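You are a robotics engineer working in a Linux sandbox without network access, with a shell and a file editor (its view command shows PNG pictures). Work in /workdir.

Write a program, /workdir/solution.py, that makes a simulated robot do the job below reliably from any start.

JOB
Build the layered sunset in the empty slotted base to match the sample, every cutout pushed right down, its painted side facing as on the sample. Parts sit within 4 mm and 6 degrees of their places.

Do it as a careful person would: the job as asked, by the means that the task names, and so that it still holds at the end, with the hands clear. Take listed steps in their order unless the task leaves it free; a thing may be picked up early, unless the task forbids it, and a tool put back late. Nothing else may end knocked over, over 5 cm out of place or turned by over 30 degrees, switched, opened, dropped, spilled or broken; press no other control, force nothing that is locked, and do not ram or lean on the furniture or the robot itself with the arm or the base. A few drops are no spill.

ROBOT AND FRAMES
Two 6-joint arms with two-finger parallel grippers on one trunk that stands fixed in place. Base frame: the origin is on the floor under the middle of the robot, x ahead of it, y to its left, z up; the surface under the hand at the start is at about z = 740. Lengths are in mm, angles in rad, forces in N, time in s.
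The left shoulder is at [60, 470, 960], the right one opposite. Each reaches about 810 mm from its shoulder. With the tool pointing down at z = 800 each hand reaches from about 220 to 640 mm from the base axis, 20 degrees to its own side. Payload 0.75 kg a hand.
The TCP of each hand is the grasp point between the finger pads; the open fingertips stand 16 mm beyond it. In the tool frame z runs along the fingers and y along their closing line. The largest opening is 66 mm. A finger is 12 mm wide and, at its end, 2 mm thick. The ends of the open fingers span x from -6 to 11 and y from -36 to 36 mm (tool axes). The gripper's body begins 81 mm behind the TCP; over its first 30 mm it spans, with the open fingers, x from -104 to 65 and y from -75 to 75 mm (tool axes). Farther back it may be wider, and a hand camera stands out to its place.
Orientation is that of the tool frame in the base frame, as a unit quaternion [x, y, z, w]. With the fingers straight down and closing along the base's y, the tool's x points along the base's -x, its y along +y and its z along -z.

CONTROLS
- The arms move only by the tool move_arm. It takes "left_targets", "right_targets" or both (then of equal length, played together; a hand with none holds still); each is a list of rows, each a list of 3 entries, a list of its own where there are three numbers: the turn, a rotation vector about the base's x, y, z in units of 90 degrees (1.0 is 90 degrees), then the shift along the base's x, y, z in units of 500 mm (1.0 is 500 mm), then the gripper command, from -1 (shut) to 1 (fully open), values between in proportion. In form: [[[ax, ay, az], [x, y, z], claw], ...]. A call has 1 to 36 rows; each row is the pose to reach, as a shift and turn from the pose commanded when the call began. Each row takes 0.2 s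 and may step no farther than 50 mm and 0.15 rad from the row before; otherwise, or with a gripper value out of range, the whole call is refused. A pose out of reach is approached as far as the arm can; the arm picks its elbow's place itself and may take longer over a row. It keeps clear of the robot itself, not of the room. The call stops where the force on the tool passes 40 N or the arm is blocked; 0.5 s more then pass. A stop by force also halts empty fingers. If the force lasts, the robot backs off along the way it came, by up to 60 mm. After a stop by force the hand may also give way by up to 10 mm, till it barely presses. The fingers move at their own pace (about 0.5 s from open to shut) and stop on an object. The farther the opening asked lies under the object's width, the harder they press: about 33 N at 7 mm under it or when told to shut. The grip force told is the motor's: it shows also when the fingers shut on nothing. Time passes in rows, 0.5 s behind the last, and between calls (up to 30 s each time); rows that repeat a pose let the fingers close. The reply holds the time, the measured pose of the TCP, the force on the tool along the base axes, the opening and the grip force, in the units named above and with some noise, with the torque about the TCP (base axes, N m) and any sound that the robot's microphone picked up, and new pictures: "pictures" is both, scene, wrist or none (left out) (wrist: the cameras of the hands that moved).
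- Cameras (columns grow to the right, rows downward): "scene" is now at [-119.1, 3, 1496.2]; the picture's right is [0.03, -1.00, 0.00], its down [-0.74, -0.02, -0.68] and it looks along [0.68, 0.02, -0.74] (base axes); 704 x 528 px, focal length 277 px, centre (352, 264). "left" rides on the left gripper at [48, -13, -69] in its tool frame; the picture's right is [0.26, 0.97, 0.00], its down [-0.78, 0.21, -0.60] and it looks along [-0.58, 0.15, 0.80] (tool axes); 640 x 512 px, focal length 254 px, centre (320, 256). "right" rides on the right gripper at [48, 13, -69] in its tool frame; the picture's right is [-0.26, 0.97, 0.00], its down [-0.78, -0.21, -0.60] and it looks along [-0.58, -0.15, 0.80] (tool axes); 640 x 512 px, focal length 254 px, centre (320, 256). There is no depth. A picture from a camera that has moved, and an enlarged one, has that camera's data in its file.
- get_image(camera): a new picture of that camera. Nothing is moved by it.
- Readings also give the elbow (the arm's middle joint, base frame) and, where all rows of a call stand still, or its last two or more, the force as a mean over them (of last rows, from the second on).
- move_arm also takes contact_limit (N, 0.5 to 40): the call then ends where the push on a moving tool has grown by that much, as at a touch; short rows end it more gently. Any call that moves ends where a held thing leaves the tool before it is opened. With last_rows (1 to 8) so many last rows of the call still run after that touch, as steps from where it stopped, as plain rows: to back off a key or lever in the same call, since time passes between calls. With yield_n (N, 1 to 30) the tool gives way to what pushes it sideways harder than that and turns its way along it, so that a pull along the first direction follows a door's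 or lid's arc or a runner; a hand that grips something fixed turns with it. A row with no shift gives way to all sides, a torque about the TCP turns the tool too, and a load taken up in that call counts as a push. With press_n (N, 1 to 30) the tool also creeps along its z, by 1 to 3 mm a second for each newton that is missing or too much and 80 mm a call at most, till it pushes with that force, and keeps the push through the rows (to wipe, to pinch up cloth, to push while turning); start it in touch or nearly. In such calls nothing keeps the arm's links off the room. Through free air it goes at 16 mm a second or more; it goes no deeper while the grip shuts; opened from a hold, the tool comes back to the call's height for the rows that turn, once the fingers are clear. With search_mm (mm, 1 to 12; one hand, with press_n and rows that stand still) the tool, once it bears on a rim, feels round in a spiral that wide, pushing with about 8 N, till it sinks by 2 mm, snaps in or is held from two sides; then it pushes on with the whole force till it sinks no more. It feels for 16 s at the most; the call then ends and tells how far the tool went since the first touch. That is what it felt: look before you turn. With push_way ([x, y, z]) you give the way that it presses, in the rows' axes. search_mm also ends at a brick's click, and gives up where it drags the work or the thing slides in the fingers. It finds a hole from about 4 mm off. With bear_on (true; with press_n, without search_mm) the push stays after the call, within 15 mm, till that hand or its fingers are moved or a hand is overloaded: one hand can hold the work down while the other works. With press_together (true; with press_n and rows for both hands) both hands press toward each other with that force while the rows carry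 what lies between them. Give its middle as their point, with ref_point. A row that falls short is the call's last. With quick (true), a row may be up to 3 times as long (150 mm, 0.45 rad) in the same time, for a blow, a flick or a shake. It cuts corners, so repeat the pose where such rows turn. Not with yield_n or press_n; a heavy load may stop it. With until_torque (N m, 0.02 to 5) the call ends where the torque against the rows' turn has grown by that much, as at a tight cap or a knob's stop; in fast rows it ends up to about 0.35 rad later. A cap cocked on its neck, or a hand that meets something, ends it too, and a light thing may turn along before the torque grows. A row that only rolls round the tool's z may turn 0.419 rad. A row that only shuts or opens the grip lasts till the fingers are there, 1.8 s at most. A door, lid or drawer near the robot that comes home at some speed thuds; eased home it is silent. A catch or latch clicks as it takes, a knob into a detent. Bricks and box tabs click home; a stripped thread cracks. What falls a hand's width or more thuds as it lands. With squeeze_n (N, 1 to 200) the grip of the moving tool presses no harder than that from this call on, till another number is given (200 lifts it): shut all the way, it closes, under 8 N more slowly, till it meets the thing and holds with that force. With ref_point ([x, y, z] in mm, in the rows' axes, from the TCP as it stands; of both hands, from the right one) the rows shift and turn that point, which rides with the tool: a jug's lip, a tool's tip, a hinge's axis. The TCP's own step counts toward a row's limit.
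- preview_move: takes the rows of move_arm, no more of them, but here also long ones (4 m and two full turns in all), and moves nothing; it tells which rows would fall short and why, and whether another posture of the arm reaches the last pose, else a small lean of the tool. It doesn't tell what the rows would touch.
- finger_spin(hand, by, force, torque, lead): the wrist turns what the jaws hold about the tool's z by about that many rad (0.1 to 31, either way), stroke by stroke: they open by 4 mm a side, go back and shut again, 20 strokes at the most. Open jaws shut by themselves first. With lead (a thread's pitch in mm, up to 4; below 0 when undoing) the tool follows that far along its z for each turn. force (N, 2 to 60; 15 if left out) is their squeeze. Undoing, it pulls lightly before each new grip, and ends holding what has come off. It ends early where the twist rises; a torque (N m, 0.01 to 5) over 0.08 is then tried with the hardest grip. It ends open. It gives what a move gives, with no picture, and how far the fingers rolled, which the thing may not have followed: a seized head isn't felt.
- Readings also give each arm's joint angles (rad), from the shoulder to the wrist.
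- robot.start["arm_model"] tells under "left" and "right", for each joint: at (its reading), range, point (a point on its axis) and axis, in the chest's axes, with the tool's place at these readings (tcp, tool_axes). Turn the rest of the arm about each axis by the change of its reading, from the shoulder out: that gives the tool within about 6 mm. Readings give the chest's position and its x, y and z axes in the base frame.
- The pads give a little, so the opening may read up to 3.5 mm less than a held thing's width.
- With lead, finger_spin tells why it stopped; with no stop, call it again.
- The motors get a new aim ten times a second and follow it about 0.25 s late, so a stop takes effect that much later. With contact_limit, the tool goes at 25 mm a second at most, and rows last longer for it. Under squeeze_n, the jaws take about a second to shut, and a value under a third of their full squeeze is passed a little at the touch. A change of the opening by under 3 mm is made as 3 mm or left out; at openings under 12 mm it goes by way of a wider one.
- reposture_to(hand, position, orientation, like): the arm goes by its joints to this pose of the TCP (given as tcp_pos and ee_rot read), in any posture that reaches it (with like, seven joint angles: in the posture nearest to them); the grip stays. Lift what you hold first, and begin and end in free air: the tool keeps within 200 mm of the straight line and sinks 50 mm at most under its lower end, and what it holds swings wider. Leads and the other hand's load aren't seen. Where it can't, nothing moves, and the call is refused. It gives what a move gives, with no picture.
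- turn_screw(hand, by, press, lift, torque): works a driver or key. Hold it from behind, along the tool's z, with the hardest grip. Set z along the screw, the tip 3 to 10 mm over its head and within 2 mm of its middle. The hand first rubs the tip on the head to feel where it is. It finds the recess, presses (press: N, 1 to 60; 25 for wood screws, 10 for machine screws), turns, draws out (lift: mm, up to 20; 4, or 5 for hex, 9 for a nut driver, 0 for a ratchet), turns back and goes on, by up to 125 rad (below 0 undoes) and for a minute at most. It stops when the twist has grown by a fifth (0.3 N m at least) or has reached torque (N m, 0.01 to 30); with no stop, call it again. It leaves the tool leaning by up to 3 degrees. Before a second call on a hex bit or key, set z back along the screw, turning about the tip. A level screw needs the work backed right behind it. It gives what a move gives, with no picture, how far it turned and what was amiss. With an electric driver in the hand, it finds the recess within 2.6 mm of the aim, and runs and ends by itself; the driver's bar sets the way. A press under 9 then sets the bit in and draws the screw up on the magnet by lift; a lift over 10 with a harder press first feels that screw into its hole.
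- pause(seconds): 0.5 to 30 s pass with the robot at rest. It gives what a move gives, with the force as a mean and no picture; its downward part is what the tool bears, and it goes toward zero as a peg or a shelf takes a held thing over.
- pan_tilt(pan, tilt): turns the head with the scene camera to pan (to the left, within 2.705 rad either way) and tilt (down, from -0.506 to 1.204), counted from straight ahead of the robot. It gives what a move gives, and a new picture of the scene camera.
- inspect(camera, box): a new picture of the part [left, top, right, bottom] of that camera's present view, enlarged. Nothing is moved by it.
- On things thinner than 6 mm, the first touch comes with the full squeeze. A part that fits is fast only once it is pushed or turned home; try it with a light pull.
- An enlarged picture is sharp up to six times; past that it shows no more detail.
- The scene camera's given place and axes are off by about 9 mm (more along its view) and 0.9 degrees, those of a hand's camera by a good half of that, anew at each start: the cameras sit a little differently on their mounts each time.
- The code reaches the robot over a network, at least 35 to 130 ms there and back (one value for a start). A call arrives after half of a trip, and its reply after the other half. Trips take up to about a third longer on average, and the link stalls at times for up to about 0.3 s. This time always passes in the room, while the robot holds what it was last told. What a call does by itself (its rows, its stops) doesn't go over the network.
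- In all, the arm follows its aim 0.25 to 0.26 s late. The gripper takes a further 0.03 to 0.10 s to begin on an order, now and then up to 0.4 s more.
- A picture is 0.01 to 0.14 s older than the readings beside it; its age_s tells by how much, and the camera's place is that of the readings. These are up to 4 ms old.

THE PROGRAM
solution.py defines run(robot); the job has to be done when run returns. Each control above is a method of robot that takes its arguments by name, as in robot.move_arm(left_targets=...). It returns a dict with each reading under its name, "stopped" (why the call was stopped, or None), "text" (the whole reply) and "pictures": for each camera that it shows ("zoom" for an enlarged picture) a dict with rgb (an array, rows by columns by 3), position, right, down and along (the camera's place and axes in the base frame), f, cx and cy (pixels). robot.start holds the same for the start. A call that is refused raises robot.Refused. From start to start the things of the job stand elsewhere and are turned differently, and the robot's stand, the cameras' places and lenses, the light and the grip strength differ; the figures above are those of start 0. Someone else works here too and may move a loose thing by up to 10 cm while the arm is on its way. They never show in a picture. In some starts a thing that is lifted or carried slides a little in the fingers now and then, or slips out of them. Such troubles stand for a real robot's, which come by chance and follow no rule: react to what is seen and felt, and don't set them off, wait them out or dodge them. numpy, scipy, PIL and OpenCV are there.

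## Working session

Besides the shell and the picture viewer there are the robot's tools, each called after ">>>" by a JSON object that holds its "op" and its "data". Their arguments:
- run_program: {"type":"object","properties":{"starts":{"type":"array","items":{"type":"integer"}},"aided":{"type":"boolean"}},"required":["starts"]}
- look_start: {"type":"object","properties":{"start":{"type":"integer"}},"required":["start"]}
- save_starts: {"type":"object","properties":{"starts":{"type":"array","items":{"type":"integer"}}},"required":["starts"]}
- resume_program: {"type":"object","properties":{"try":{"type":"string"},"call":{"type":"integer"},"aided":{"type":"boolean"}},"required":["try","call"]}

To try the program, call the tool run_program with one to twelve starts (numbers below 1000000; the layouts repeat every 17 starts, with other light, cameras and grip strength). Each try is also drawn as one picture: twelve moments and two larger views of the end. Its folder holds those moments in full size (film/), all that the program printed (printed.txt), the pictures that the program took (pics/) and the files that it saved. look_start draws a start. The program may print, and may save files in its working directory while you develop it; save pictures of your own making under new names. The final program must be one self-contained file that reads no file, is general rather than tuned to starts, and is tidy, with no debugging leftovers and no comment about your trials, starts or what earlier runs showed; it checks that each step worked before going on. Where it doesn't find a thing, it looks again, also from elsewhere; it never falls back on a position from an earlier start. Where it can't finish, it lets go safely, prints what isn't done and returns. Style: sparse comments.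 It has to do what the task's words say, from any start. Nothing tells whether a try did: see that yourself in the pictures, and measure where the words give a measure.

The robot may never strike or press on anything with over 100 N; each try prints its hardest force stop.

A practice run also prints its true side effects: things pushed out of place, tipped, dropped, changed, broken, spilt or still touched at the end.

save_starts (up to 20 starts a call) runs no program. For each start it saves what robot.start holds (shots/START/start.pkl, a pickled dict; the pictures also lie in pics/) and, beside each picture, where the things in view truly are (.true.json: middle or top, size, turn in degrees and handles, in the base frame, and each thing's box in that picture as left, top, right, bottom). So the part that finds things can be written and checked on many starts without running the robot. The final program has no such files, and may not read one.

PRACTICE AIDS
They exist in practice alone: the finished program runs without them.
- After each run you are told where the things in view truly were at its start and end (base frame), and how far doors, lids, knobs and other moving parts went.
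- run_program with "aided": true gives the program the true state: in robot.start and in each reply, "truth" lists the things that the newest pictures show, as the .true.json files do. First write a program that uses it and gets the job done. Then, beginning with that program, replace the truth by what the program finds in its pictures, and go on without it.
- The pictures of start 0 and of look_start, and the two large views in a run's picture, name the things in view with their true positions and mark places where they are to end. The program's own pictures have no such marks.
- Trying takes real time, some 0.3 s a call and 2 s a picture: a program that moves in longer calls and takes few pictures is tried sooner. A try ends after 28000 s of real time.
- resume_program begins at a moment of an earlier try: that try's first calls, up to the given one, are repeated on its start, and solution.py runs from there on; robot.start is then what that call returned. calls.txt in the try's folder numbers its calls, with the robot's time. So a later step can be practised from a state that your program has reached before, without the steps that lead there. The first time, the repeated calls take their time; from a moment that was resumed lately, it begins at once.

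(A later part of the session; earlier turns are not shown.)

```bash
cd /workdir/dev; cat src/f_belief.py src/g_arm.py
```

```text
# ---------------------------------------------------------------- what is known


class Belief:
    """A Kalman filter over named groups of unknowns. A "where" is a function that makes a pose of them."""

    def __init__(self):
        self.mean, self.cov, self.index = np.zeros(0), np.zeros((0, 0)), {}

    def __getitem__(self, name):
        return self.mean[self.index[name]]

    def set(self, name, value, sigmas):
        if name not in self.index:
            self.index[name] = len(self.mean) + np.arange(len(sigmas))
            self.mean, self.cov = np.pad(self.mean, (0, len(sigmas))), np.pad(self.cov, (0, len(sigmas)))
        i = self.index[name]
        self.cov[i] = self.cov[:, i] = 0
        self.mean[i], self.cov[i, i] = value, np.square(sigmas)

    def loosen(self, name, sigmas, keep=1.0):
        i = self.index[name]
        self.mean[i] *= keep
        self.cov[i] *= keep
        self.cov[:, i] *= keep
        self.cov[i, i] += np.square(sigmas)

    def learn(self, slope, value, sigmas):
        """Takes in a measurement that is linear in the unknowns."""
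        gain = self.cov @ slope.T @ np.linalg.inv(slope @ self.cov @ slope.T + np.diag(np.square(sigmas)))
        self.mean = self.mean + gain @ (value - slope @ self.mean)
        self.cov = self.cov - gain @ slope @ self.cov
        self.cov = (self.cov + self.cov.T) / 2

    def predict(self, where):
        """The pose, its slope by the unknowns, and its covariance."""
        T, nudged = where(), []
        for i, value in enumerate(self.mean.copy()):
            self.mean[i] += 1e-4
            nudged.append(where())
            self.mean[i] = value
        change = inv(T) @ np.array(nudged)
        slope = np.c_[change[:, :3, 3], turn_of(change[:, :3, :3])].T / 1e-4
        return T, slope, slope @ self.cov @ slope.T + np.diag([0.1] * 3 + [0.0005] * 3) ** 2

    def match(self, view, where, model, others=()):
        """Seeks the model in the view, as far round its expected place as that is in doubt."""
        T, _, cov = self.predict(where)
        moves = np.random.default_rng(0).normal(size=(30000, 6)) @ np.linalg.cholesky(2 * cov).T
        points = view.edges(model, T, others, 12.0)[0]
        if len(points) < 4:
            return Fit(T)
        doubt = np.median(view.pixel(place(T @ twist(moves[:40]), points)).std(0).max(1))
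        count, blur = int(np.clip(12 * doubt ** 3, 300, len(moves))), 2 + (doubt > 8) + (doubt > 14)
        return view.search(model, T, np.linalg.inv(2 * cov), moves[:count], others, blur, 1 + count // 5000)

    def absorb(self, where, fit):
        before = self.mean.copy()
        for _ in range(2):
            T, slope, cov = self.predict(where)
            gain = self.cov @ slope.T @ np.linalg.inv(cov)
            self.mean = before + gain @ (untwist(inv(T) @ fit.T) + slope @ (self.mean - before))
        after = np.linalg.inv(np.linalg.inv(cov) + fit.info * min(1, 100 / fit.count))
        self.cov = self.cov - gain @ (cov - after) @ gain.T
        self.cov = (self.cov + self.cov.T) / 2


class Trouble(Exception):
    """A step did not go as planned."""


class Stand:
    """A board on the table, with what stands in it."""

    def __init__(self, name, board, belief, fixed=()):
        self.name, self.board, self.belief, self.fixed = name, board, belief, list(fixed)
        self.pieces = []

    def found(self):
        return self.name in self.belief.index

    def spot(self):
        return self.belief[self.name]

    def pose(self):
        return flat(self.spot(), self.board.top)

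    def model(self, without=()):
        return [(self.board, SAME)] + self.fixed + [(p.shape, p.at) for p in self.pieces if p not in without]

    def items(self, without=()):
        return moved(self.pose(), self.model(without)) if self.found() else []


class Piece:
    """A cutout; at is its pose on its stand, or in the tip frame of the hand that has it."""

    def __init__(self, kind, stand, at):
        self.kind, self.shape, self.stand = kind, CUTOUTS[kind], None
        self.home = stand, at
        self.put(stand, at)

    def put(self, stand, at):
        if self.stand:
            self.stand.pieces.remove(self)
        self.stand, self.at = stand, at
        if stand:
            stand.pieces.append(self)

    def pose(self):
        return self.stand.pose() @ self.at


class Slot:
    def __init__(self, kind, at):
        self.kind, self.shape, self.at, self.piece = kind, CUTOUTS[kind], at, None


def moved(T, model):
    return [(shape, T @ M) for shape, M in model]
# ---------------------------------------------------------------- moving an arm

SLACK = np.array([4.5, 14, 5, 2.5, 4.5, 7]) / 1000  # how far each joint trails its command, by friction
SCATTER = np.array([2.5, 4, 5, 5, 6, 6]) / 1000  # how much its resting place varies
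STIFFNESS = np.array([150, 265, 227, 30, 37, 20]) * 1000.0  # N mm per rad
SLOP = np.array([0.6, 0.6, 0.6, 0.003, 0.003, 0.003])


class Arm:
    """Poses given to it and told by it are those of the tip frame, with the arm's errors as far as they are known."""

    def __init__(self, robot, name, belief):
        start = robot.start
        self.robot, self.name, self.belief = robot, name, belief
        self.side = 1 if name == "left" else -1
        self.root = pose(np.transpose(start["chest axes"]), start["chest position"]) @ shift(
            *start["arm_model"][name]["point"][1])
        belief.set((name, "root"), 0, [3] * 3 + [0.005] * 3)
        belief.set((name, "joints"), 0, [0.02, 0.015, 0.015, 0.05, 0.03, 0.03])
        belief.set((name, "tool"), 0, [1.5] * 3 + [0.005] * 3)
        belief.set((name, "slop"), 0, SLOP)
        self.mount = None
        self.read(start)
        self.command, self.lean, self.claw = self.tool, np.zeros(6), 1.0
        self.mount = inv(self.tool) @ View(start["pictures"][name]).camera
        self.fingers = inv(self.mount) @ TIP  # from the tip frame to the camera
        self.boxes = body_boxes(self.side)
        self.body = np.concatenate([box.skin(step) for box, step in zip(self.boxes, (9, 9, 9, 20))])
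        self.held, self.calibrated = None, False
        self.lead = Belief()  # by how much the joints' commands have to lead them
        self.lead.set("origin", 0, [5] * 3 + [0.015] * 3)
        self.lead.set("sag", 0, [0.02] * 6)
        self.lead.set("slack", SLACK, 0.3 * SLACK)
        self.lead.set("steady", 0, [0.005] * 6)
        self.lead.set("passing", 0, [0.004] * 6)

    def read(self, reply):
        self.reply, self.view = reply, None
        self.tool = pose(Rotation.from_quat(reply[self.name + "_ee_rot"]).as_matrix(), reply[self.name + "_tcp_pos"])
        self.opening = reply[self.name + "_gripper_width"]
        if self.mount is not None and self.name in (reply.get("pictures") or ()):
            self.view = View(reply["pictures"][self.name])
            self.tool = self.view.camera @ inv(self.mount)
            mask_fingers(self.view, self.fingers, self.opening)
        self.q = joints_for(inv(self.root) @ self.tool)

    def errors(self):
        root, joints, tool, slop = (self.belief[self.name, part] for part in ("root", "joints", "tool", "slop"))
        return self.root @ twist(root), joints, TIP @ twist(tool + slop)

    def tip(self, q=None):
        root, joints, tool = self.errors()
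        return root @ frames((self.q if q is None else q) + joints)[-1] @ tool

    def joints(self, tips):
        root, joints, tool = self.errors()
        return joints_for(inv(root) @ tips @ inv(tool)) - joints

    def camera(self):
        return self.tip() @ inv(self.fingers)

    def stretch(self, tips):
        """Distance of the wrist from the shoulder."""
        return norm(tips[..., :3, 3] - (HAND + TIP[2, 3]) * tips[..., :3, 2] - self.root[:3, 3])

    def sweep(self, a, b, step):
        """Joint angles from a to b, so that no part of the hand goes much farther than step at once."""
        A, B = frames(a)[-1], frames(b)[-1]
        way = max(norm(B[:3, 3] - A[:3, 3]), 330 * abs(b - a).max(), 330 * norm(turn_of(A[:3, :3].T @ B[:3, :3])))
        return np.linspace(a, b, 2 + int(way / step))[1:]

    def line(self, goal, step, start=None):
        start = self.tip() if start is None else start
        way = untwist(inv(start) @ goal)
        count = 1 + int(max(norm(way[:3]), 150 * norm(way[3:])) / step)
        return self.joints(start @ twist(way * np.linspace(0, 1, count + 1)[1:, None]))

    def lead_slope(self, q):
        T = frames(q)[-1]
        J = jacobian(q, T[:3, 3])
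        origin = np.linalg.inv(J)
        origin[:, 3:] = origin[:, 3:] @ T[:3, :3]
        return np.c_[origin, np.diag(J[2] / 400), np.diag(self.lean), np.eye(6), np.eye(6)]

    def aims(self, path, forces):
        """The joint commands that lead through the path while the tip pushes with the forces."""
        q, aims = self.q, []
        for goal, force in zip(path, np.broadcast_to(forces, (len(path), 3))):
            going = abs(goal - q) > 0.0012
            self.lean, q = going * np.sign(goal - q), np.where(going, goal, q)
            bend = jacobian(q, (frames(q)[-1] @ TIP)[:3, 3])[:3].T @ force / STIFFNESS
            aims.append(q + self.lead_slope(q) @ self.lead.mean + bend)
        return np.array(aims + aims[-1:])

    def age(self, start):
        """What was learnt of the small errors at the start posture holds less at this one."""
        keep = np.exp(-abs(self.q - start).max() / 0.25)
        fresh = np.sqrt(max(1 - keep ** 2, 0.1))
        self.belief.loosen((self.name, "slop"), SLOP * fresh, keep)
        self.lead.loosen("passing", [0.004 * fresh] * 6, keep)

    def set_opening(self, opening):
        if opening is not None:
            self.claw = float(np.clip(opening / 33 - 1, -1, 1))

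    def follow(self, path, opening=None, look=False, force=None):
        """Goes through the joint angles; a force is given where the tip may touch something."""
        self.set_opening(opening)
        aims = self.aims(path, 0 if force is None else force)
        send({self: self.root @ frames(aims)[-1]}, look)
        if force is None:
            self.lead.learn(self.lead_slope(self.q), aims[-1] - self.q, SCATTER + SLACK * (self.lean == 0))

    def go(self, goal, step=15, **options):
        self.follow(self.line(goal, step), **options)

    def stay(self, opening=None, look=False, rows=1):
        self.set_opening(opening)
        send({self: [self.command] * rows}, look)

    def items(self, tip=None):
        fingers = Shape((-35, -self.opening / 2 - 29, -96), (20, self.opening / 2 + 29, -40))
        return [(box, self.tip() if tip is None else tip) for box in self.boxes + [fingers]]

    def skin(self, opening):
        held = [place(self.held.at, self.held.shape.skin(8))] if self.held else []
        return np.concatenate([self.body, finger_skin(opening)] + held)

    def room(self, q, skin, items):
        """Clearance of hand and forearm from each item at each row of joint angles; nil if those are out of range."""
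        forearm = self.root @ frames(q)[2]
        least = clearance(np.outer(np.arange(0, -300, -25), UP), forearm, items, 55.0) - 30
        return np.minimum(least, clearance(skin, self.tip(q), items)) * in_range(q)


def send(orders, look):
    """Takes each of the arms through its list of tool poses, all at once."""
    arms = list(orders)
    poses = [[arm.command for arm in arms]]
    for aims in zip(*orders.values()):
        last = poses[-1]
        ways = np.array([untwist(inv(a) @ b) for a, b in zip(last, aims)])
        count = 1 + int(max(norm(ways[:, :3]).max() / 48, norm(ways[:, 3:]).max() / 0.145))
        poses += [last @ twist(ways * k / count) for k in range(1, count + 1)]
    for k in range(1, len(poses), 36):
        batch = np.swapaxes(poses[k:k + 36], 0, 1)
        targets = {arm.name + "_targets": [[(turn_of(T[:3, :3] @ arm.command[:3, :3].T) * 2 / np.pi).tolist(),
                                            ((T[:3, 3] - arm.command[:3, 3]) / 500).tolist(), arm.claw] for T in rows]
                   for arm, rows in zip(arms, batch)}
        reply = arms[0].robot.move_arm(**targets, pictures="wrist" if look and k + 36 >= len(poses) else "none")
        for arm, rows in zip(arms, batch):
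            start = arm.q
            arm.read(reply)
            arm.age(start)
            arm.command = rows[-1]
            if reply["stopped"]:
                arm.command, arm.lean = arm.tool, np.zeros(6)
                arm.lead.set("origin", 0, [5] * 3 + [0.015] * 3)
        if reply["stopped"]:
            raise Trouble(f"a move was stopped: {reply['stopped']}")
```

```bash
cd /workdir/dev; cat src/h_survey.py src/i_plan.py
```

```text
# ---------------------------------------------------------------- finding things by colour

# Log brightness, red less green, and blue less green, against the white table.
TINTS = {"white": (0, 0, 0), "grey": (-0.48, -0.02, 0.04), "wood": (-0.68, 0.23, -0.16), "black": (-1.77, 0.03, 0),
         "blue": (-1.55, -0.4, 0.3), "green": (-1.65, -0.5, -0.58), "orange": (-1.2, 0.57, -1.05),
         "purple": (-1.6, 0.4, 0.62), "red": (-1.14, 1.0, 0.4), "yellow": (-0.91, 0.16, -1.15)}


def tint_maps(view, back):
    """How much each pixel looks like each of the tints; back leads from the room to the camera."""
    table = grid(np.arange(300, 700, 10), span(450, 10), [TABLE_Z])
    pixels = sample(view.rgb, view.pixel(place(back, table))[None])[0]
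    white = np.median(pixels[pixels.sum(1) >= np.percentile(pixels.sum(1), 60)], 0)
    r, g, b = np.moveaxis(np.log((cv2.GaussianBlur(view.rgb, (0, 0), 0.8) + 8) / (white + 8)), 2, 0)
    maps = []
    for light, red, blue in TINTS.values():
        off = ((r - g - red) ** 2 + (b - g - blue) ** 2) / (0.07 + 0.25 * np.hypot(red, blue)) ** 2
        off += ((r + g + b) / 3 - light) ** 2 / (0.2 if light > -0.5 else 0.35) ** 2
        maps.append(np.pad(cv2.GaussianBlur(np.exp(-off / 2), (0, 0), 1.2), 1))
    return np.array(maps, np.float32)


def likely_places(view, back, maps, stand, others, count):
    """The places (x, y, yaw) off the other stands at which the stand's colours match best."""
    board = stand.board
    probes = [(*place(M, c[:3]), c[3]) for shape, M in stand.model() for c in shape.colours
              if shape is board or shape is not BASE]
    for a, b, _ in board.sides(0, 0, board.high[0] + 14, board.high[1] + 14):
        probes += [(*p[:2], TABLE_Z - board.top, "white") for p in np.linspace(a, b, 5, endpoint=False)]
    points, layer = np.array([p[:3] for p in probes]), np.array([list(TINTS).index(p[3]) for p in probes])
    places = grid(np.arange(220, 920, 14), span(640, 14), np.arange(-180, 180, 7.5) * DEG)
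    if stand.found():
        places = places[norm(places[:, :2] - stand.spot()[:2]) < 250]
    for other in others:
        places = places[apart(board, places, other) > -30]
    scores, best = view.rate(maps, layer, points, back @ flat(places, board.top)), []
    for _ in range(count):
        best.append(places[scores.argmax()])
        scores[(norm(places[:, :2] - best[-1][:2]) < 35) & (abs(wrap(places[:, 2] - best[-1][2])) < 20 * DEG)] = -1
    return best


def table_front(view, back, maps, items):
    """The least x at which the table is still seen in front of the robot."""
    xs, eye, seen = np.arange(160, 400, 4), inv(back)[:3, 3], []
    for x in xs:
        row = grid([x], span(200, 10), [TABLE_Z])
        row = row[uncovered(eye, row, items, 0)]
        seen.append(len(row) > 3 and np.median(sample(maps[0], view.pixel(place(back, row))[None] + 1)) > 0.25)
    return xs[np.argmax(seen)] if any(seen) else xs[-1]
# ---------------------------------------------------------------- choosing grasps and ways

OPEN = 17.0  # the opening with which the fingers come and go
HIGH = 930.0  # above everything that stands in a block
FARTHEST = 598.0
HOPELESS = 50.0
LIFTS = np.array([shift(0, 0, z) for z in (0, 12, 24, 38)])


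def strain(stretch):
    return np.where(stretch < FARTHEST, ((stretch - 490).clip(0) / 50) ** 2, HOPELESS)


def crowding(room):
    return np.where(room > 2.5, (9 / room.clip(1)) ** 2, HOPELESS)


def toward(arm, point, tilt, swing):
    """A tip pose at the point, with the hand and its camera leaning about towards the arm's shoulder."""
    x, y = point[:2] - arm.root[:2, 3]
    return flat((*point[:2], np.arctan2(y, x) + swing), point[2]) @ about(1, np.pi - tilt)


class Grasps:
    """The ways in which one arm can take a piece to a slot. holds are tip poses on the piece."""

    def __init__(self, arm, piece, slot, plan):
        self.arm, self.piece, self.slot, self.plan = arm, piece, slot, plan
        self.skin = np.r_[arm.body, finger_skin(OPEN)]
        options = list(itertools.product(piece.shape.grips, (0, np.pi), range(3, 40, 7), (0, -5, 5)))
        holds = np.array([shift(x, 0, z) @ about(0, lean * DEG) @ about(2, flip) @ about(1, np.pi - tilt * DEG)
                          for (x, z), flip, tilt, lean in options])
        costs = np.array([(x / 60) ** 2 + (tilt / 28) ** 2 + 3 * (lean != 0) for (x, z), _, tilt, lean in options])
        costs += strain(arm.stretch(piece.pose() @ LIFTS[-1] @ holds))
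        costs += HOPELESS * (clearance(arm.body, holds, [(piece.shape, SAME)])[0] < 5)
        good = (costs < HOPELESS) & in_range(arm.joints(piece.pose() @ holds))
        self.holds, self.costs = holds[good], costs[good]
        self.at_block = self.crowd(piece.pose(), self.holds, plan.fixed + moved(plan.base.pose(), plan.base.model()))
        in_base = [(s.shape, s.at) for s in plan.slots] + plan.base.model()[1:]
        rooms = np.min([clearance(self.skin, slot.at @ T @ self.holds, in_base) for T in LIFTS], 0)
        rooms[plan.slots.index(slot)] = np.inf
        self.at_base = np.r_[crowding(rooms[:len(plan.slots)]), [crowding(rooms[len(plan.slots):].min(0, initial=25))]]

    def crowd(self, at, holds, fixed):
        """What each waiting piece costs each hold by being near, and in a last row what the fixed items cost."""
        waiting = self.plan.waiting
        q = self.arm.joints((at @ LIFTS[:, None] @ holds).reshape(-1, 4, 4))
        rooms = self.arm.room(q, self.skin, [(p.shape, p.pose()) for p in waiting] + fixed)
        rooms = rooms.reshape(len(rooms), len(LIFTS), len(holds)).min(1)
        rooms[waiting.index(self.piece)] = np.inf
        return crowding(np.r_[rooms[:len(waiting)], [rooms[len(waiting):].min(0)]])

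    def reach(self, base):
        wrists = place(self.slot.at @ LIFTS[-1] @ self.holds, [(0, 0, -HAND - TIP[2, 3])])[:, 0]
        return self.costs + strain(norm(place(base, wrists) - self.arm.root[:3, 3]))

    def least_crowding(self):
        """The crowding that no order of the work avoids."""
        pairs = [np.minimum(self.at_block[k], self.at_base[j]) for k, p in enumerate(self.plan.waiting)
                 for j, s in enumerate(self.plan.slots) if p.kind == s.kind]
        return np.max(pairs + [self.at_block[-1], self.at_base[-1]], 0)

    def weigh(self, base):
        """The likeliest holds, their costs, and the crowding by each waiting piece and each filled slot."""
        costs = self.reach(base)
        order = np.argsort(costs + self.least_crowding())[:14]
        order = order[costs[order] < HOPELESS]
        by_piece = np.maximum(self.at_block[:, order], self.crowd(base @ self.slot.at, self.holds[order], self.plan.fixed))
        return self.holds[order], costs[order], by_piece, self.at_base[:, order]


class Plan:
    """Which arm takes which of the waiting pieces to which of the empty slots, how, and in what order."""

    def __init__(self, arms, base, slots, waiting, fixed):
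        self.base, self.slots, self.waiting, self.fixed = base, slots, waiting, fixed
        self.grasps = [Grasps(arm, p, s, self) for s in slots for p in waiting if p.kind == s.kind for arm in arms]

    def bounds(self, poses):
        """For each pose of the base, about the least that the work can cost."""
        least = np.full((len(self.slots), len(poses)), HOPELESS)
        for g in self.grasps:
            k = self.slots.index(g.slot)
            least[k] = np.minimum(least[k], (g.reach(poses) + g.least_crowding()).min(1, initial=HOPELESS))
        return least.sum(0)

    def steps(self, base):
        """The cheapest order of the work with the base at that pose, as (cost, grasps, hold) for each slot."""
        weighed = [(g, *g.weigh(base)) for g in self.grasps]
        choices = [[k for k, p in enumerate(self.waiting) if p.kind == s.kind] for s in self.slots]
        return min((self.order(weighed, list(pairing)) for pairing in itertools.product(*choices)
                    if len(set(pairing)) == len(pairing)), key=total)

    def order(self, weighed, pairing):
        n = len(pairing)
        states = np.arange(2 ** n)
        done = states[:, None] >> np.arange(n) & 1
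        tables, ways = [[np.full((2 ** n, 1), HOPELESS)] for _ in pairing], [[(None, None)] for _ in pairing]
        for g, holds, costs, by_piece, by_slot in weighed:
            k = self.slots.index(g.slot)
            if g.piece is self.waiting[pairing[k]]:
                crowd = np.where(done[..., None], by_slot[:-1], by_piece[pairing]).max(1)
                tables[k].append(costs + np.maximum(crowd, np.maximum(by_piece[-1], by_slot[-1])))
                ways[k] += [(g, hold) for hold in holds]
        tables = [np.hstack(table) for table in tables]
        early = 0.02 * np.arange(n) * (n - done.sum(1))[:, None] / n
        cost = np.where(done, np.inf, np.array([table.min(1) for table in tables]).T + early)
        after, rest = states[:, None] | 1 << np.arange(n), np.zeros(2 ** n)
        for _ in range(n):
            rest[:-1] = (cost + rest[after]).min(1)[:-1]
        state, steps = 0, []
        for _ in range(n):
            k = (cost[state] + rest[after[state]]).argmin()
            steps.append((tables[k][state].min(), *ways[k][tables[k][state].argmin()]))
            state = after[state, k]
        return steps


def total(steps):
    return sum(cost for cost, _, _ in steps)


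def apart(board, spots, other):
    """How far the board, at each of the spots, is from another stand's board."""
    gaps = []
    yaws = spots[..., 2], other.spot()[2]
    dx, dy = np.moveaxis(spots[..., :2] - other.spot()[:2], -1, 0)
    for angle in (yaws[0], yaws[0] + np.pi / 2, yaws[1], yaws[1] + np.pi / 2):
        gaps.append(abs(dx * np.cos(angle) + dy * np.sin(angle)) - sum(
            b.high[0] * abs(np.cos(angle - yaw)) + b.high[1] * abs(np.sin(angle - yaw))
            for b, yaw in zip((board, other.board), yaws)))
    return np.max(gaps, 0)


def free_spots(stand, spots, others, front):
    """Where the stand is on the table and off the others, or at least no worse off than it is now."""
    def gaps(at):
        near = at[..., 0] - stand.board.high[0] * abs(np.cos(at[..., 2])) - stand.board.high[1] * abs(np.sin(at[..., 2]))
        return np.stack([near - front] + [apart(stand.board, at, other) - 10 for other in others], -1)

    return (gaps(spots) > gaps(stand.spot()).clip(None, 0) - 2).all(-1)


def slide_way(stand, spot, others, front):
    """The corners of a free way from where the stand is to the spot, or None."""
    here, t = stand.spot(), np.linspace(0, 1, 10)[:, None, None]
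    corners = (here + spot) / 2 + grid(span(90, 15), span(90, 15), span(20, 10) * DEG)
    free = free_spots(stand, np.r_[here + (corners - here) * t, corners + (spot - corners) * t], others, front).all(0)
    if free.any():
        return [corners[free][norm((corners[free] - (here + spot) / 2) * [1, 1, 150]).argmin()], spot]


def best_way(plan, others, front):
    """The way to the best spot for the base, and what the work will cost there."""
    base = plan.base
    spots = base.spot() + grid(span(300, 14), span(210, 14), span(30, 10) * DEG)
    spots = spots[free_spots(base, spots, others, front) & (spots[:, 0] < 500)]
    effort = norm((spots - base.spot()) * [0.01, 0.01, 8])
    bounds = plan.bounds(flat(spots, BASE.top)) + effort
    best, least, tried = None, np.inf, 0
    while tried < 5 and bounds.min(initial=np.inf) < least:
        k = bounds.argmin()
        way = slide_way(base, spots[k], others, front)
        bounds[norm((spots - spots[k]) * [1, 1, 150]) < (30 if way else 15)] = np.inf
        if way:
            cost, tried = total(plan.steps(flat(spots[k], BASE.top))) + effort[k], tried + 1
            if cost < least:
                best, least = way, cost
    return best, least


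def notches(arms, stand, spots, items):
    """For each arm a pose of its shut fingertips in a slot, with which both can draw the stand through the spots."""
    poses = flat(spots, stand.board.top)
    middle, options = poses[len(poses) // 2], []
    for arm in arms:
        holds, costs = [], []
        for (x, y, half, _), tilt, swing in itertools.product(stand.board.slots, (0.45, 0.7), span(0.8, 0.4)):
            if half > 7:
                holds.append(inv(middle) @ toward(arm, place(middle, (x, y, 0)), tilt, swing) @ shift(-5, 0, 0))
                costs.append(tilt + swing ** 2)
        holds, skin = np.array(holds), arm.skin(0)
        rooms = [arm.room(arm.joints(T @ lift @ holds), skin, items + moved(T, stand.model()[1:])).min(0)
                 for T in poses for lift in LIFTS[::3]]
        costs += crowding(np.min(rooms, 0) - 4) + strain(arm.stretch(poses[:, None] @ holds)).max(0)
        options.append([(cost, hold) for cost, hold in zip(costs, holds) if cost < HOPELESS])

    def cost(pair):
        (first, a), (second, b) = pair
        return first + second + (300 / (1 + norm(a[:3, 3] - b[:3, 3]))) ** 2

    for (_, a), (_, b) in sorted(itertools.product(*options), key=cost)[:3000]:
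        if norm(a[:3, 3] - b[:3, 3]) > 90 and clearance(arms[0].skin(0), a[None], arms[1].items(b), 50.0).min() > 45:
            return a, b


def exits(arm, T, skin, items):
    """Ways from a tip pose, straight up and then back: (cost, joint angles on the way up, those at the end)."""
    column = np.array([shift(0, 0, z) @ T for z in range(0, 260, 10)])
    q = arm.joints(column)
    room = arm.room(q, skin, items).min(0)
    usable = np.cumprod(in_range(q) & (room >= min(room[0], 4) - 3)) > 0
    usable[0] = True
    lowest = place(T, skin)[:, 2].min()
    top = min(usable.sum() - 1, max(0, int((HIGH - lowest) / 10) + 1))
    inward = (arm.root[:3, 3] - T[:3, 3]) * [1, 1, 0]
    ways = []
    for k in sorted({top, top * 3 // 4, top // 2, top // 4}):
        for up, back in ((0, 0), (25, 35), (60, 70), (110, 130), (0, 70)):
            end = shift(*(inward / norm(inward) * back + UP * up)) @ column[k]
            if back and not in_range(arm.joints(end)):
                continue
            cost = max(0, HIGH - lowest - 10 * k - up) + 0.15 * (up + back) + 0.3 * max(0, arm.stretch(end) - 570)
            ways.append((cost, q[:k + 1], arm.joints(end)))
    return sorted(ways, key=lambda way: way[0])


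def route(arm, goal, opening, items):
    """Joint angles up from where the arm is, over to above the goal, and down to it."""
    skin, known = arm.skin(opening), {}

    def room(a, b):
        key = a.tobytes() + b.tobytes()
        if key not in known:
            known[key] = arm.room(np.r_[[a], arm.sweep(a, b, 14)], skin, items).min()
        return known[key]

    pairs = itertools.product(exits(arm, arm.tip(), skin, items), exits(arm, goal, skin, items))
    best, most = None, 3.0
    for (_, rise, high), (_, fall, above) in sorted(pairs, key=lambda pair: pair[0][0] + pair[1][0])[:150]:
        least = min(room(rise[-1], high), room(fall[-1], above))
        if least > most:
            least = min(least, room(high, above))
        if least > most:
            best, most = (rise, high, above, fall), least
        if most > 16:
            break
    if best is None:
        raise Trouble(f"the {arm.name} arm has no clear way")
    rise, high, above, fall = best
    return ([*rise[1:4], *rise[5::2], rise[-1], *arm.sweep(rise[-1], high, 25), *arm.sweep(high, above, 40)],
            [*arm.sweep(above, fall[-1], 25), *fall[::2][::-1]])
```

```bash
cd /workdir/dev; cat src/j_job.py; cat x2.py
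```

```text
# ---------------------------------------------------------------- the job

GOOD = 0.55  # the share of a model's edges that a true match shows at least
NUDGE = [0.5, 0.5, 0.005]  # how far a touch may shift a stand


class Job:
    def __init__(self, robot):
        self.robot, self.belief = robot, Belief()
        self.belief.set("scene", 0, [8, 8, 14, 0.014, 0.014, 0.014])
        self.arms = [Arm(robot, name, self.belief) for name in ("left", "right")]
        self.base = Stand("base", BASE, self.belief)
        self.blocks = [Stand(f"block {k + 1}", board, self.belief) for k, board in enumerate(BLOCKS)]
        self.sample = Stand("sample", PLINTH, self.belief, moved(shift(0, 0, 24), [(BASE, SAME)] + stand(DESIGN)))
        self.stands = [self.base, *self.blocks, self.sample]
        self.pieces = [Piece(kind, block, shift(x, y, 0)) for block, rack in zip(self.blocks, RACKS) for kind, x, y in rack]
        self.slots = [Slot(kind, shift(x, y, 0)) for kind, x, y in DESIGN]
        self.front, self.slides = 0.0, 0

    def items(self, without=()):
        return [(PLATE, SAME)] + [item for s in self.stands if s not in without for item in s.items(without)]

    def other(self, arm):
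        return self.arms[arm is self.arms[0]]

    def plan(self):
        waiting = [p for p in self.pieces if p.stand in self.blocks]
        slots = [s for s in self.slots if not s.piece]
        return Plan(self.arms, self.base, slots, waiting, self.items([self.base, *waiting]))

    # ---- looking

    def survey(self):
        """Finds every stand with the scene camera."""
        for arm in self.arms:
            self.park(arm)
        view = View(self.robot.pan_tilt(pan=0, tilt=0.85)["pictures"]["scene"])

        def back():
            return inv(view.camera @ twist(self.belief["scene"]))

        maps = tint_maps(view, back())
        for k, s in enumerate(self.stands):
            def where():
                return back() @ s.pose()

            def attempt(spot):
                self.belief.set(s.name, spot, [12, 12, 0.07])
                return self.belief.match(view, where, s.model(), moved(inv(s.pose()), self.items([s]))), spot

            fit, spot = max(map(attempt, likely_places(view, back(), maps, s, self.stands[:k], 4)), key=lambda a: a[0].score)
            fit, spot = max((fit, spot), attempt(spot + np.pi * UP), key=lambda a: a[0].score)
            self.belief.set(s.name, spot, [12, 12, 0.07])
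            log("  scene", s.name, round(fit.share, 2))
            if fit.share < 0.4:
                raise Trouble(f"the {s.name} is not to be seen")
            self.belief.absorb(where, fit)
        self.front = table_front(view, back(), maps, self.items())

    def sight(self, arm, s, without=()):
        """Corrects what is known by the arm's newest picture of a stand; False if too little of it is in view."""
        def where():
            return inv(arm.camera()) @ s.pose()

        others = self.items([s]) + self.other(arm).items() + ([(arm.held.shape, arm.tip() @ arm.held.at)] if arm.held else [])
        others = moved(inv(s.pose()), others)
        if len(arm.view.edges(s.model(without), where(), others)[0]) < 60:
            return False
        fit = self.belief.match(arm.view, where, s.model(without), others)
        if fit.share < GOOD:
            raise Trouble(f"the {s.name} is not where it was")
        self.belief.absorb(where, fit)
        return True

    def sight_piece(self, arm, piece, at, sigmas):
        """The fit of a piece expected at that pose in the tip frame, given there as well."""
        grip = shift(*inv(at)[:3, 3])
        others = moved(inv(arm.tip() @ at @ grip), self.items([piece]))
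        moves = np.random.default_rng(0).normal(size=(3000, 6)) * sigmas
        fit = arm.view.search([(piece.shape, inv(grip))], arm.fingers @ at @ grip, certainty(*sigmas), moves, others, 2, 2)
        fit.T = inv(arm.fingers) @ fit.T @ inv(grip)
        return fit

    def sight_held(self, arm):
        """Finds how the held piece lies in the fingers: as it was taken, unless it shows that it has slid."""
        piece = arm.held
        if arm.opening < 3:
            raise Trouble(f"the {piece.kind} is no longer in the fingers")
        fit = self.sight_piece(arm, piece, piece.taken, np.array([0.3, 0.25, 0.2, 0.012, 0.004, 0.008]))
        slid = self.sight_piece(arm, piece, piece.at, np.array([4, 0.3, 5, 0.02, 0.1, 0.01]))
        log("    scores %.2f %.2f" % (fit.score, slid.score), u6(inv(fit.T) @ slid.T))
        if slid.score > fit.score + 0.06 and slid.share > 0.5:
            piece.taken, fit = slid.T, slid
        if fit.share > 0.45:
            piece.at = fit.T

    def calibrate(self, arm):
        """Shows the arm's camera its own fingers, and the stands from a few postures."""
        block = min(self.blocks, key=lambda s: norm(s.pose()[:3, 3] - arm.root[:3, 3]))
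        shots, replies = [], []
        for s, swing, opening in ((self.base, 0.7, 66), (self.base, -0.7, 45), (block, -0.7, 30), (block, 0.7, OPEN)):
            point = np.r_[s.pose()[:2, 3], HIGH + 25]
            inward = (arm.root[:3, 3] - point) * [1, 1, 0]
            for back in range(60, 400, 20):
                goal = toward(arm, point + inward / norm(inward) * back, 0.25, 0) @ about(2, swing)
                if arm.stretch(goal) < 550 and arm.room(arm.joints(goal[None]), arm.skin(66), self.items()).min() > 24:
                    break
            self.travel(arm, goal, opening, look=True)
            shots.append((View(arm.reply["pictures"][arm.name]), arm.opening))
            replies.append((s, arm.reply))
        fit = locate_fingers(shots, inv(arm.mount) @ TIP)
        if fit.share < 0.35:
            raise Trouble(f"the {arm.name} camera does not make out its fingers")
        arm.fingers = fit.T
        for s, reply in replies:
            arm.read(reply)
            self.belief.set((arm.name, "slop"), 0, SLOP)
            self.sight(arm, s)
        arm.calibrated = True

    # ---- moving

    def travel(self, arm, goal, opening=None, check=None, look=False):
        over, down = route(arm, goal, max(opening or 0, arm.opening), self.items() + self.other(arm).items())
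        if check:
            arm.follow(over, opening, look=True)
            self.sight(arm, check)
            over = []
        arm.follow(over + down, opening, look=look)

    def park(self, arm):
        goal = shift(250, 470 * arm.side, 1090) @ about(1, np.pi)
        if norm(arm.tip()[:3, 3] - goal[:3, 3]) > 50:
            self.travel(arm, goal)

    def slide(self, s, way):
        """Draws a stand over the table with the fingertips of both hands in its slots."""
        corners = [s.spot(), *way]
        spots = [corners[0]]
        for a, b in zip(corners, corners[1:]):
            spots += list(np.linspace(a, b, 2 + int(norm((b - a) * [1, 1, 150]) / 40))[1:])
        while not (holds := notches(self.arms, s, np.array(spots), self.items([s]))):
            spots.pop()
            if len(spots) < 2:
                raise Trouble(f"the hands find no hold on the {s.name}")
        for arm, hold in zip(self.arms, holds):
            self.travel(arm, s.pose() @ shift(0, 0, 15) @ hold, 0, check=s, look=True)
            self.sight(arm, s)
        try:
            for arm, hold in zip(self.arms, holds):
                self.hook(arm, s, hold)
            for a, b in zip(spots, spots[1:]):
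                self.draw(s, holds, a, b)
        finally:
            for arm in self.arms:
                arm.go(shift(0, 0, 25) @ arm.tip(), 8, force=0)
        self.belief.loosen(s.name, [3, 3, 0.03])

    def hook(self, arm, s, hold):
        for aside in (0, 1.5, -1.5, 3, -3):
            arm.go(s.pose() @ shift(0, 0, 4) @ hold, 5)
            arm.go(s.pose() @ shift(0, aside, -2) @ hold, 2, look=True, force=-4 * UP)
            self.belief.loosen(s.name, NUDGE)
            self.sight(arm, s)
            log("    HOOK", (inv(s.pose()) @ arm.tip() - hold)[:3, 3], arm.reply[arm.name + "_force"], hold[:3, 1].round(2).tolist())
            if (inv(s.pose()) @ arm.tip() - hold)[2, 3] < -0.9:
                return
            arm.go(s.pose() @ shift(0, 0, 15) @ hold, 6)
        raise Trouble(f"the fingertips find no slot in the {s.name}")

    def draw(self, s, holds, a, b):
        orders, before = {}, np.array([arm.tip()[:2, 3] for arm in self.arms])
        for arm, hold in zip(self.arms, holds):
            tips = flat(np.linspace(a, b, 7)[1:], s.board.top - 2) @ hold
            way = tips[-1, :3, 3] - tips[0, :3, 3]
            orders[arm] = arm.root @ frames(arm.aims(arm.joints(tips), 6 * way / (norm(way) + 1) - 11 * UP))[-1]
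        self.belief.loosen(s.name, [5, 5, 0.04])
        send(orders, True)
        after = np.array([arm.tip()[:2, 3] for arm in self.arms])
        turn = wrap(np.arctan2(*(after[1] - after[0])[::-1]) - np.arctan2(*(before[1] - before[0])[::-1]))
        T = flat((*after.mean(0), turn)) @ shift(*-before.mean(0), 0) @ s.pose()
        self.belief.set(s.name, (*T[:2, 3], s.spot()[2] + turn), [6, 6, 0.05])
        for arm in self.arms:
            self.sight(arm, s)
        if any((abs(inv(s.pose()) @ arm.tip() - hold)[:3, 3] > [22, 8, 8]).any() for arm, hold in zip(self.arms, holds)):
            raise Trouble(f"the fingertips slid off the {s.name}")

    def fetch(self, arm, piece, hold):
        block = piece.stand
        for height in np.linspace(1, 0.3, 6) * (piece.shape.high[2] - hold[2, 3] + 6):
            if in_range(arm.joints(piece.pose() @ shift(0, 0, height) @ hold)):
                break
        self.travel(arm, piece.pose() @ shift(0, 0, height) @ hold, OPEN, check=block, look=True)
        self.sight(arm, block)
        arm.go(piece.pose() @ hold, 10, look=True)
        self.sight(arm, block)
        for _ in range(3):
            miss = untwist(inv(piece.pose() @ hold) @ arm.tip())
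            if abs(miss[1]) < 1.2 and norm(miss[:3]) < 3:
                break
            arm.go(piece.pose() @ hold, 10)
        arm.stay(0, rows=3)
        if not 3 < arm.opening < 8:
            width = arm.opening
            arm.stay(OPEN, rows=2)
            raise Trouble(f"the fingers shut on {width} mm, not on the {piece.kind}")
        grip = inv(piece.pose()) @ arm.tip()
        grip[1, 3] = 0
        piece.put(None, inv(grip))
        arm.held, piece.taken = piece, piece.at
        arm.go(shift(0, 0, 22) @ arm.tip(), 4)
        self.belief.loosen(block.name, NUDGE)

    def insert(self, arm, s, at):
        """Sets the held piece into its place on a stand, and lets go of it."""
        piece = arm.held
        ends = np.array([(x, 0, 0) for x, _ in piece.shape.tabs])

        def aim(height, aside=(0, 0)):
            return s.pose() @ at @ shift(*aside, TAB_DEPTH + height) @ inv(piece.at)

        def tabs():
            """Where the tabs' ends are, from the mouths of their slots."""
            return place(inv(s.pose() @ at) @ arm.tip() @ piece.at, ends - TAB_DEPTH * UP) - ends

        def press(path, force=0):
            arm.follow(path, look=True, force=force)
            self.belief.loosen(s.name, NUDGE)
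            self.sight(arm, s)
            self.sight_held(arm)
            return tabs()[:, 2].max()

        self.travel(arm, aim(18), check=s, look=True)
        for attempt in range(16):
            self.sight(arm, s)
            self.sight_held(arm)
            for _ in range(3):
                arm.go(aim(4), 5)
                log("    HOVER", tabs().round(1).tolist())
                if abs(tabs()[:, :2] * [0.75, 1]).max() < 1.0:
                    break
                arm.go(aim(15), 6)
            if press(arm.line(aim(-7), 2.5)) < -3:
                break
            miss = tabs()[tabs()[:, 2].argmax(), :2]
            spiral = [(r * np.cos(t), 0.8 * r * np.sin(t)) for r, t in zip(np.linspace(0, 3, 12), attempt + np.arange(12))]
            if press(arm.joints(np.array([aim(-6, spot - miss) for spot in spiral]))) < -3:
                break
            arm.go(aim(16), 6, look=True)
        else:
            raise Trouble(f"the {piece.kind} does not go into its slot")
        for force in (5, 10, 16):
            if press(arm.line(aim(-TAB_DEPTH), 2.5), -force * UP) < 1.5 - TAB_DEPTH:
                break
        arm.follow([arm.q], force=0)
        arm.stay(OPEN, rows=2)
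        arm.held = None
        piece.put(s, at)
        arm.go(shift(0, 0, 25) @ arm.tip(), 8, look=True)
        self.belief.loosen(s.name, NUDGE)
        self.sight(arm, s)
        self.sight_piece(arm, piece, inv(arm.tip()) @ piece.pose(), np.array([1, 1, 3, 0.03, 0.03, 0.02]))

    # ---- the whole

    def step(self):
        for arm in self.arms:
            if not arm.calibrated:
                self.park(self.other(arm))
                self.calibrate(arm)
        for arm in self.arms:
            if arm.held:
                piece = arm.held
                self.insert(arm, self.base, piece.slot.at)
                piece.slot.piece = piece
                return
        plan = self.plan()
        steps = plan.steps(self.base.pose())
        if self.slides < 8 and max(cost for cost, _, _ in steps) > (5 if self.slides == 0 else 12):
            way, cost = best_way(plan, self.stands[1:], max(190, self.front - 25))
            if cost < total(steps) - 8:
                self.slides += 1
                self.slide(self.base, way)
                return
        cost, grasps, hold = steps[0]
        if cost >= HOPELESS:
            raise Trouble("a cutout or its slot is out of reach")
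        self.park(self.other(grasps.arm))
        grasps.piece.slot = grasps.slot
        self.fetch(grasps.arm, grasps.piece, hold)

    def build(self):
        self.survey()
        for _ in range(3):
            try:
                while not all(slot.piece for slot in self.slots):
                    self.step()
                break
            except Trouble as trouble:
                print("Looking again:", trouble)
                if any(arm.held and arm.opening < 3 for arm in self.arms):
                    break
                self.survey()
        for arm in self.arms:
            self.park(arm)


def run(robot):
    try:
        Job(robot).build()
    except Trouble as trouble:
        print("Not done:", trouble)
_insert=Job.insert;_X=[];_cnt=[0]
def _exp(self,arm,s,at):
    piece=arm.held;ends=np.array([(x,0,0) for x,_ in piece.shape.tabs])
    def aim(h): return s.pose()@at@shift(0,0,TAB_DEPTH+h)@inv(piece.at)
    def tabs(q=None): return place(inv(s.pose()@at)@arm.tip(q)@piece.at,ends-TAB_DEPTH*UP)-ends
    if piece.kind not in KINDS: return _insert(self,arm,s,at)
    self._slot=None
    self.travel(arm,aim(18),check=s,look=True)
    for trial in range(7):
        for m in 'ABLF':
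            self.belief.loosen(s.name,NUDGE);self.sight(arm,s);self.sight_held(arm)
            q0=arm.joints(aim(0));e=np.eye(6)[1];e=e/((tabs(q0+e*.01)-tabs(q0))[:,2].mean()*100)
            H=[]
            for k in range(10):
                arm.follow([q0+14*e,q0+14*e+1e-9,q0+3*e] if m=='F' else [arm.joints(aim(h)) for h in(14,14,3)])
                t=tabs(arm.q-e*tabs()[:,2].mean()) if m=='F' else tabs();H.append((t,tabs()[:,2].min()))
                if abs(t[:,:2]*[.7,1]).max()<.8 and H[-1][1]>.7: break
            z=H[-1][1]
            if m=='A': arm.go(aim(-7),2.5,force=0)
            elif m=='F': send({arm:[arm.root@frames(joints_for(inv(arm.root)@arm.command)-e*(z+7))[-1]]*2},False)
            elif m=='B': send({arm:[shift(0,0,-z-7)@arm.command]*2},False)
            else:
                r=arm.robot.move_arm;C=arm.command;arm.command=shift(0,0,-z-7)@C
                arm.read(r(**{arm.name+'_targets':[[[0,0,0],[0,0,(-z-7)/500],arm.claw]]*2},contact_limit=40))
            _X.append((piece.kind,m,H,tabs()));pickle.dump(_X,open('x.pkl','wb'))
            arm.go(aim(14),8,look=True,force=0)
    _insert(self,arm,s,at);_cnt[0]+=1
    if _cnt[0]==len(KINDS): raise SystemExit
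KINDS=('hill','sailboat','mountain','sun')
Job.insert=_exp
_run2=run
def run(robot):
    try: _run2(robot)
    except SystemExit: pass
```

```bash
cd /workdir/dev; cat dbg.py lib.py summ.py ins.sh m29.py build.sh ed.py; ls /workdir/runs | tail -30
```

```text
# ======== DEV HOOKS
import pickle,sys,time
np.set_printoptions(suppress=True,linewidth=200,precision=1)
_L=open('log.txt','w');_N=[0];_T0=time.process_time();_J=[None]
def log(*a): print(*a,file=_L,flush=True)
def u6(T):
    v=untwist(T);v[3:]/=DEG;return v
def _ov(v,model,T,others=(),img=None,col=(0,255,0)):
    im=cv2.resize(v.rgb,None,fx=1,fy=1) if img is None else img
    P,n,d=v.edges(model,T,others,4)
    if len(P)==0: return im
    uv=v.pixel(place(T,P));off,found,st=v.find_edges(uv,n,d,1.5)
    for (a,b),ok in zip(uv,found&(abs(off)<.8)): cv2.circle(im,(int(a+.5),int(b+.5)),0,col if ok else (255,0,255),-1)
    return im
_search=View.search;_last=[None]
def search(v,model,prior,info,moves,others=(),*a):
    f=_search(v,model,prior,info,moves,others,*a);_last[0]=(f,u6(inv(prior)@f.T),len(moves))
    if v.f!=277 and len(v.rgb)!=528:
        if not hasattr(v,'im'):
            v.im=v.rgb.copy();v.n='%03d%s'%(_N[0],''.join(a.name[0] for a in _J[0].arms if a.view is v))
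        _ov(v,model,f.T,others,v.im,(0,255,0) if len(model)>1 or isinstance(model[0][0],Board) else (0,255,255));cv2.imwrite('o%s.jpg'%v.n,v.im[:,:,::-1].clip(0,255).astype(np.uint8),[1,90])
    return f
View.search=search
def _wrap(cls,name,after=None,before=None):
    f=getattr(cls,name)
    def g(*a,**k):
        if before: before(*a,**k)
        r=None
        try:
            r=f(*a,**k);return r
        finally:
            if after: after(r,*a,**k)
    setattr(cls,name,g)
def _fit():
    if _last[0] is None: return 'none'
    f,d,n=_last[0];_last[0]=None;return '%.2f n%d %s'%(f.share,f.count,d)
_wrap(Job,'__init__',before=lambda j,r:_J.__setitem__(0,j))
_wrap(Job,'sight',lambda r,j,arm,s,*a:log('   #%d sight'%_N[0],s.name,_fit()))
def _held(r,j,arm):
    p=arm.held;s=''
    if getattr(j,'_slot',None) is not None and p is not None:
        st,at=j._slot;e=np.array([(x,0,0) for x,_ in p.shape.tabs]);T=inv(st.pose()@at)@arm.tip()@p.at
        s=str((place(T,e-14*UP)-e).round(1).tolist())+' '+str(u6(T)[3:])
    log('   #%d TAB'%_N[0],s,'w',arm.opening,'F',arm.reply[arm.name+'_force'])
_wrap(Job,'sight_held',_held)
_wrap(Job,'sight_piece',lambda r,j,arm,p,*a:log('   #%d piece'%_N[0],p.kind,_fit()))
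def _fetch(j,arm,p,hold):
    j._slot=None;log('FETCH',p.kind,arm.name,'hold',hold[:3,3],'z',hold[:3,2].round(2).tolist(),'D %.0f'%arm.stretch(p.pose()@hold),'cpu %.0f'%(time.process_time()-_T0))
_wrap(Job,'fetch',before=_fetch)
def _ins(j,arm,st,at):
    j._slot=st,at;log(' INSERT',arm.held.kind,'D %.0f'%arm.stretch(st.pose()@at@inv(arm.held.at)))
_wrap(Job,'insert',before=_ins)
_wrap(Job,'survey',lambda r,j:log('SURVEY',[(s.name,j.belief[s.name]/[1,1,DEG]) for s in j.stands if s.found()],j.front))
_wrap(Job,'slide',lambda r,j,s,way:log('SLID',s.spot()/[1,1,DEG]),lambda j,s,way:log('SLIDE',s.spot()/[1,1,DEG],'->',way[-1]/[1,1,DEG]))
_wrap(Job,'draw',lambda r,j,s,holds,a,b:log('  #%d draw lag'%_N[0],(s.spot()-b)/[1,1,DEG],*[(h[:2,3].round().tolist(),(inv(s.pose())@m.tip()-h)[:3,3].round(1).tolist(),m.reply[m.name+'_force']) for m,h in zip(j.arms,holds)]))
def _fol(r,arm,path,*a,**k):
    log('  #%d %s n%d miss'%(_N[0],arm.name[0],len(path)),(arm.tip()[:3,3]-arm.tip(np.array(path[-1]))[:3,3]),((arm.q-path[-1])*1e3).round().astype(int),arm.lean.astype(int),arm.reply['stopped'] or '')
_wrap(Arm,'follow',_fol)
_D=[];_send=send
def send(orders,*a,**k):
    try: _send(orders,*a,**k)
    finally:
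        for m in orders: _D.append((_N[0],m.name,joints_for(inv(m.root)@m.command),m.q,m.lean.copy(),m.reply[m.name+'_force'],m.reply[m.name+'_ft_torque'],m.held and m.held.kind))
        pickle.dump(_D,open('moves.pkl','wb'))
_lf=locate_fingers
def locate_fingers(shots,nom):
    f=_lf(shots,nom);log('FINGERS %.2f'%f.share,u6(inv(nom)@f.T));return f
_ti=Trouble.__init__
def _tr(s,*a): _ti(s,*a);log('TROUBLE #%d'%_N[0],*a)
Trouble.__init__=_tr
class _Robot:
    def __init__(s,r): s._r=r;s.start=r.start;s.Refused=r.Refused
    def __getattr__(s,n):
        def g(**k):
            _N[0]+=1;o=getattr(s._r,n)(**k)
            if 'microphone' in o['text'] or 'sound' in o['text'].lower(): log('   SOUND',[l for l in o['text'].split('\n') if 'sound' in l.lower() or 'microphone' in l])
            return o
        return g
_run=run
def run(robot):
    _run(_Robot(robot));j=_J[0];print('calls',_N[0],'cpu %.0f'%(time.process_time()-_T0),'placed',sum(bool(s.piece) for s in j.slots))
import glob,json,pickle,sys,time,os
for f in sorted(glob.glob('/workdir/dev/src/*.py')): exec(compile(open(f).read(),f,'exec'))
np.set_printoptions(suppress=True,linewidth=200,precision=2)
def load(f):
    j=json.load(open(f.replace('.png','.json')));j['rgb']=cv2.imread(f)[:,:,::-1].copy();return j
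def save(name,rgb): cv2.imwrite('/workdir/pics/'+name,np.ascontiguousarray(np.clip(rgb,0,255).astype(np.uint8)[:,:,::-1]))
def overlay(v,model,T,others=(),k=1,img=None,col=(0,255,0)):
    im=cv2.resize(v.rgb,None,fx=k,fy=k,interpolation=cv2.INTER_CUBIC) if img is None else img
    P,n,d=v.edges(model,T,others,4)
    if len(P)==0: return im
    uv=v.pixel(place(T,P));off,found,st=v.find_edges(uv,n,d,1.5)
    for (a,b),ok in zip(uv,found&(abs(off)<.8)):
        cv2.circle(im,(int((a+.5)*k),int((b+.5)*k)),0 if k<2 else 1,col if ok else (255,0,255),-1)
    return im
def tile(ims,cols):
    H=max(i.shape[0] for i in ims);W=max(i.shape[1] for i in ims)
    ims=[np.pad(i,((0,H-i.shape[0]),(0,W-i.shape[1]),(0,0))) for i in ims]
    while len(ims)%cols: ims.append(ims[0]*0)
    return np.vstack([np.hstack(ims[i:i+cols]) for i in range(0,len(ims),cols)])
def u6(T):
    v=untwist(T);v[3:]/=DEG;return v
from layouts import LAY
LAY[10]['S']=(740,36,-77);LAY[2]['S']=(740,110,-85);LAY[5]['S']=(792,68,-99);LAY[6]['S']=(852,206,-92);LAY[9]['S']=(713,-26,-95);LAY[14]['S']=(814,20,-75);LAY[16]['S']=(700,-44,-73)
class FakeRobot:
    def __init__(s,k): s.start=pickle.load(open(f'/workdir/shots/{k}/start.pkl','rb'))
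def fake(k):
    j=Job(FakeRobot(k))
    for st,n in zip(j.stands,('base','A','B','S')): j.belief.set(st.name,np.array(LAY[k][n])*[1,1,DEG],[1,1,.01])
    j.front=280 if k==6 else 260 if k==14 else 216
    return j
import sys,re,glob
for d in sorted(sum((glob.glob('/workdir/runs/%s_*'%a) for a in sys.argv[1:]),[])):
    try: L=open(d+'/log.txt').read().split('\n')
    except: continue
    out=[];cur=None;mins={}
    for l in L:
        if l.startswith('FETCH'): arm=re.search(' (left|right) ',l).group(1)[0].upper()
        if l.startswith(' INSERT'): cur=[l.split()[1][:4]+arm,0,0];out.append(cur)
        elif 'HOVER' in l: cur[1]+=1
        elif ' TAB [' in l: cur[2]+=1
        elif l.startswith('TROUBLE'): out.append(['<'+l[8:60]+'>'])
        elif l.startswith('SLIDE'): out.append(['SLIDE'])
        elif 'SOUND' in l: out.append([l.strip()[:80]])
        m=re.search(r'sight (\w+)[ 12]* (\d\.\d+)',l) or re.search(r'(FINGERS) (\d\.\d+)',l) or re.search(r'(scene) \D+\d? (\d\.\d+)',l)
        if m: mins[m.group(1)]=min(mins.get(m.group(1),9),float(m.group(2)))
    print(d.split('/')[-1],' '.join(c[0] if len(c)==1 else '%s%d/%d'%tuple(c) for c in out),mins)
#!/bin/bash
# ins.sh run kind [nth]: the insert log of a piece
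awk -v k=" INSERT $2" -v n=${3:-1} '/^FETCH/{p=0;f=$0} index($0,k)==1{c++; if(c==n){p=1;print f}} p' /workdir/runs/$1/log.txt | grep -E "${4:-FETCH|INSERT|HOVER|TAB|scores|TROUB}" | awk '/HOVER/{sub(/ *HOVER /,"H");printf "%s ",$0;h=1;next} /scores/{sub(/ *scores/,"s");s=$0;next} {if(h)print "";h=0;print $0,s;s=""}' | tr -s ' ' | cut -c1-200
from lib import *
for f in sys.argv[1:]:
    X=pickle.load(open(f'../runs/{f}/x.pkl','rb'))
    for kind in dict.fromkeys(x[0] for x in X):
        for m in dict.fromkeys(x[1] for x in X):
            R=[x for x in X if x[0]==kind and x[1]==m];h=np.array([t[:,:2].mean(0) for x in R for t,z in x[2]]);z=np.array([z for x in R for t,z in x[2]])
            ok=[x[3][:,2].max()<-2.5 for x in R]
            print(f,kind[:5],m,'ok %d/%d'%(sum(ok),len(ok)),'hovers %.1f'%np.mean([len(x[2]) for x in R]),'mean',h.mean(0).round(1),'sd',h.std(0).round(1),'z %.1f %.1f'%(z.mean(),z.std()),'fails',[(x[2][-1][0][:,:2].mean(0).round(1).tolist(),x[3][:,:2].mean(0).round(1).tolist()) for x,o in zip(R,ok) if not o][:3])
#!/bin/bash
# build.sh [extra dev files]: concatenates src into solution.py
cd /workdir/dev; python3 - "$@" <<'PY'
import sys,glob
parts=[open(f).read().strip('\n') for f in sorted(glob.glob('src/*.py'))]+[open(f).read().strip('\n') for f in sys.argv[1:]]
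open('/workdir/solution.py','w').write('\n\n\n'.join(parts)+'\n')
PY
python3 -m py_compile /workdir/solution.py && wc -l /workdir/solution.py
def sub(f,a,b):
    f='/workdir/dev/'+(f if f.endswith('.py') else 'src/'+{'a':'a_geom','b':'b_things','c':'c_vision','d':'d_fingers','e':'e_joints','f':'f_belief','g':'g_arm','h':'h_survey','i':'i_plan','j':'j_job'}[f]+'.py')
    s=open(f).read();assert s.count(a)==1,(f,a,s.count(a));open(f,'w').write(s.replace(a,b))
def between(f,a,b,new):
    f='/workdir/dev/'+(f if f.endswith('.py') else 'src/'+{'a':'a_geom','b':'b_things','c':'c_vision','d':'d_fingers','e':'e_joints','f':'f_belief','g':'g_arm','h':'h_survey','i':'i_plan','j':'j_job'}[f]+'.py')
    s=open(f).read();assert s.count(a)==1,(f,a,s.count(a));i=s.index(a);j=s.index(b,i+1) if b else len(s);open(f,'w').write(s[:i]+new+s[j:])
005_start13
005_start14
005_start15
005_start16
005_start17
005_start18
005_start34
005_start54321
006_start1
007_start1
007_start35
008_start1
009_start1
010_start10
011_start10
012_start14
012_start6
013_start14
014_start16
014_start7
015_start4
016_start4
017_start4
018_start4
018_start8
019_start0
019_start8
020_start0
020_start8
021_start0
```

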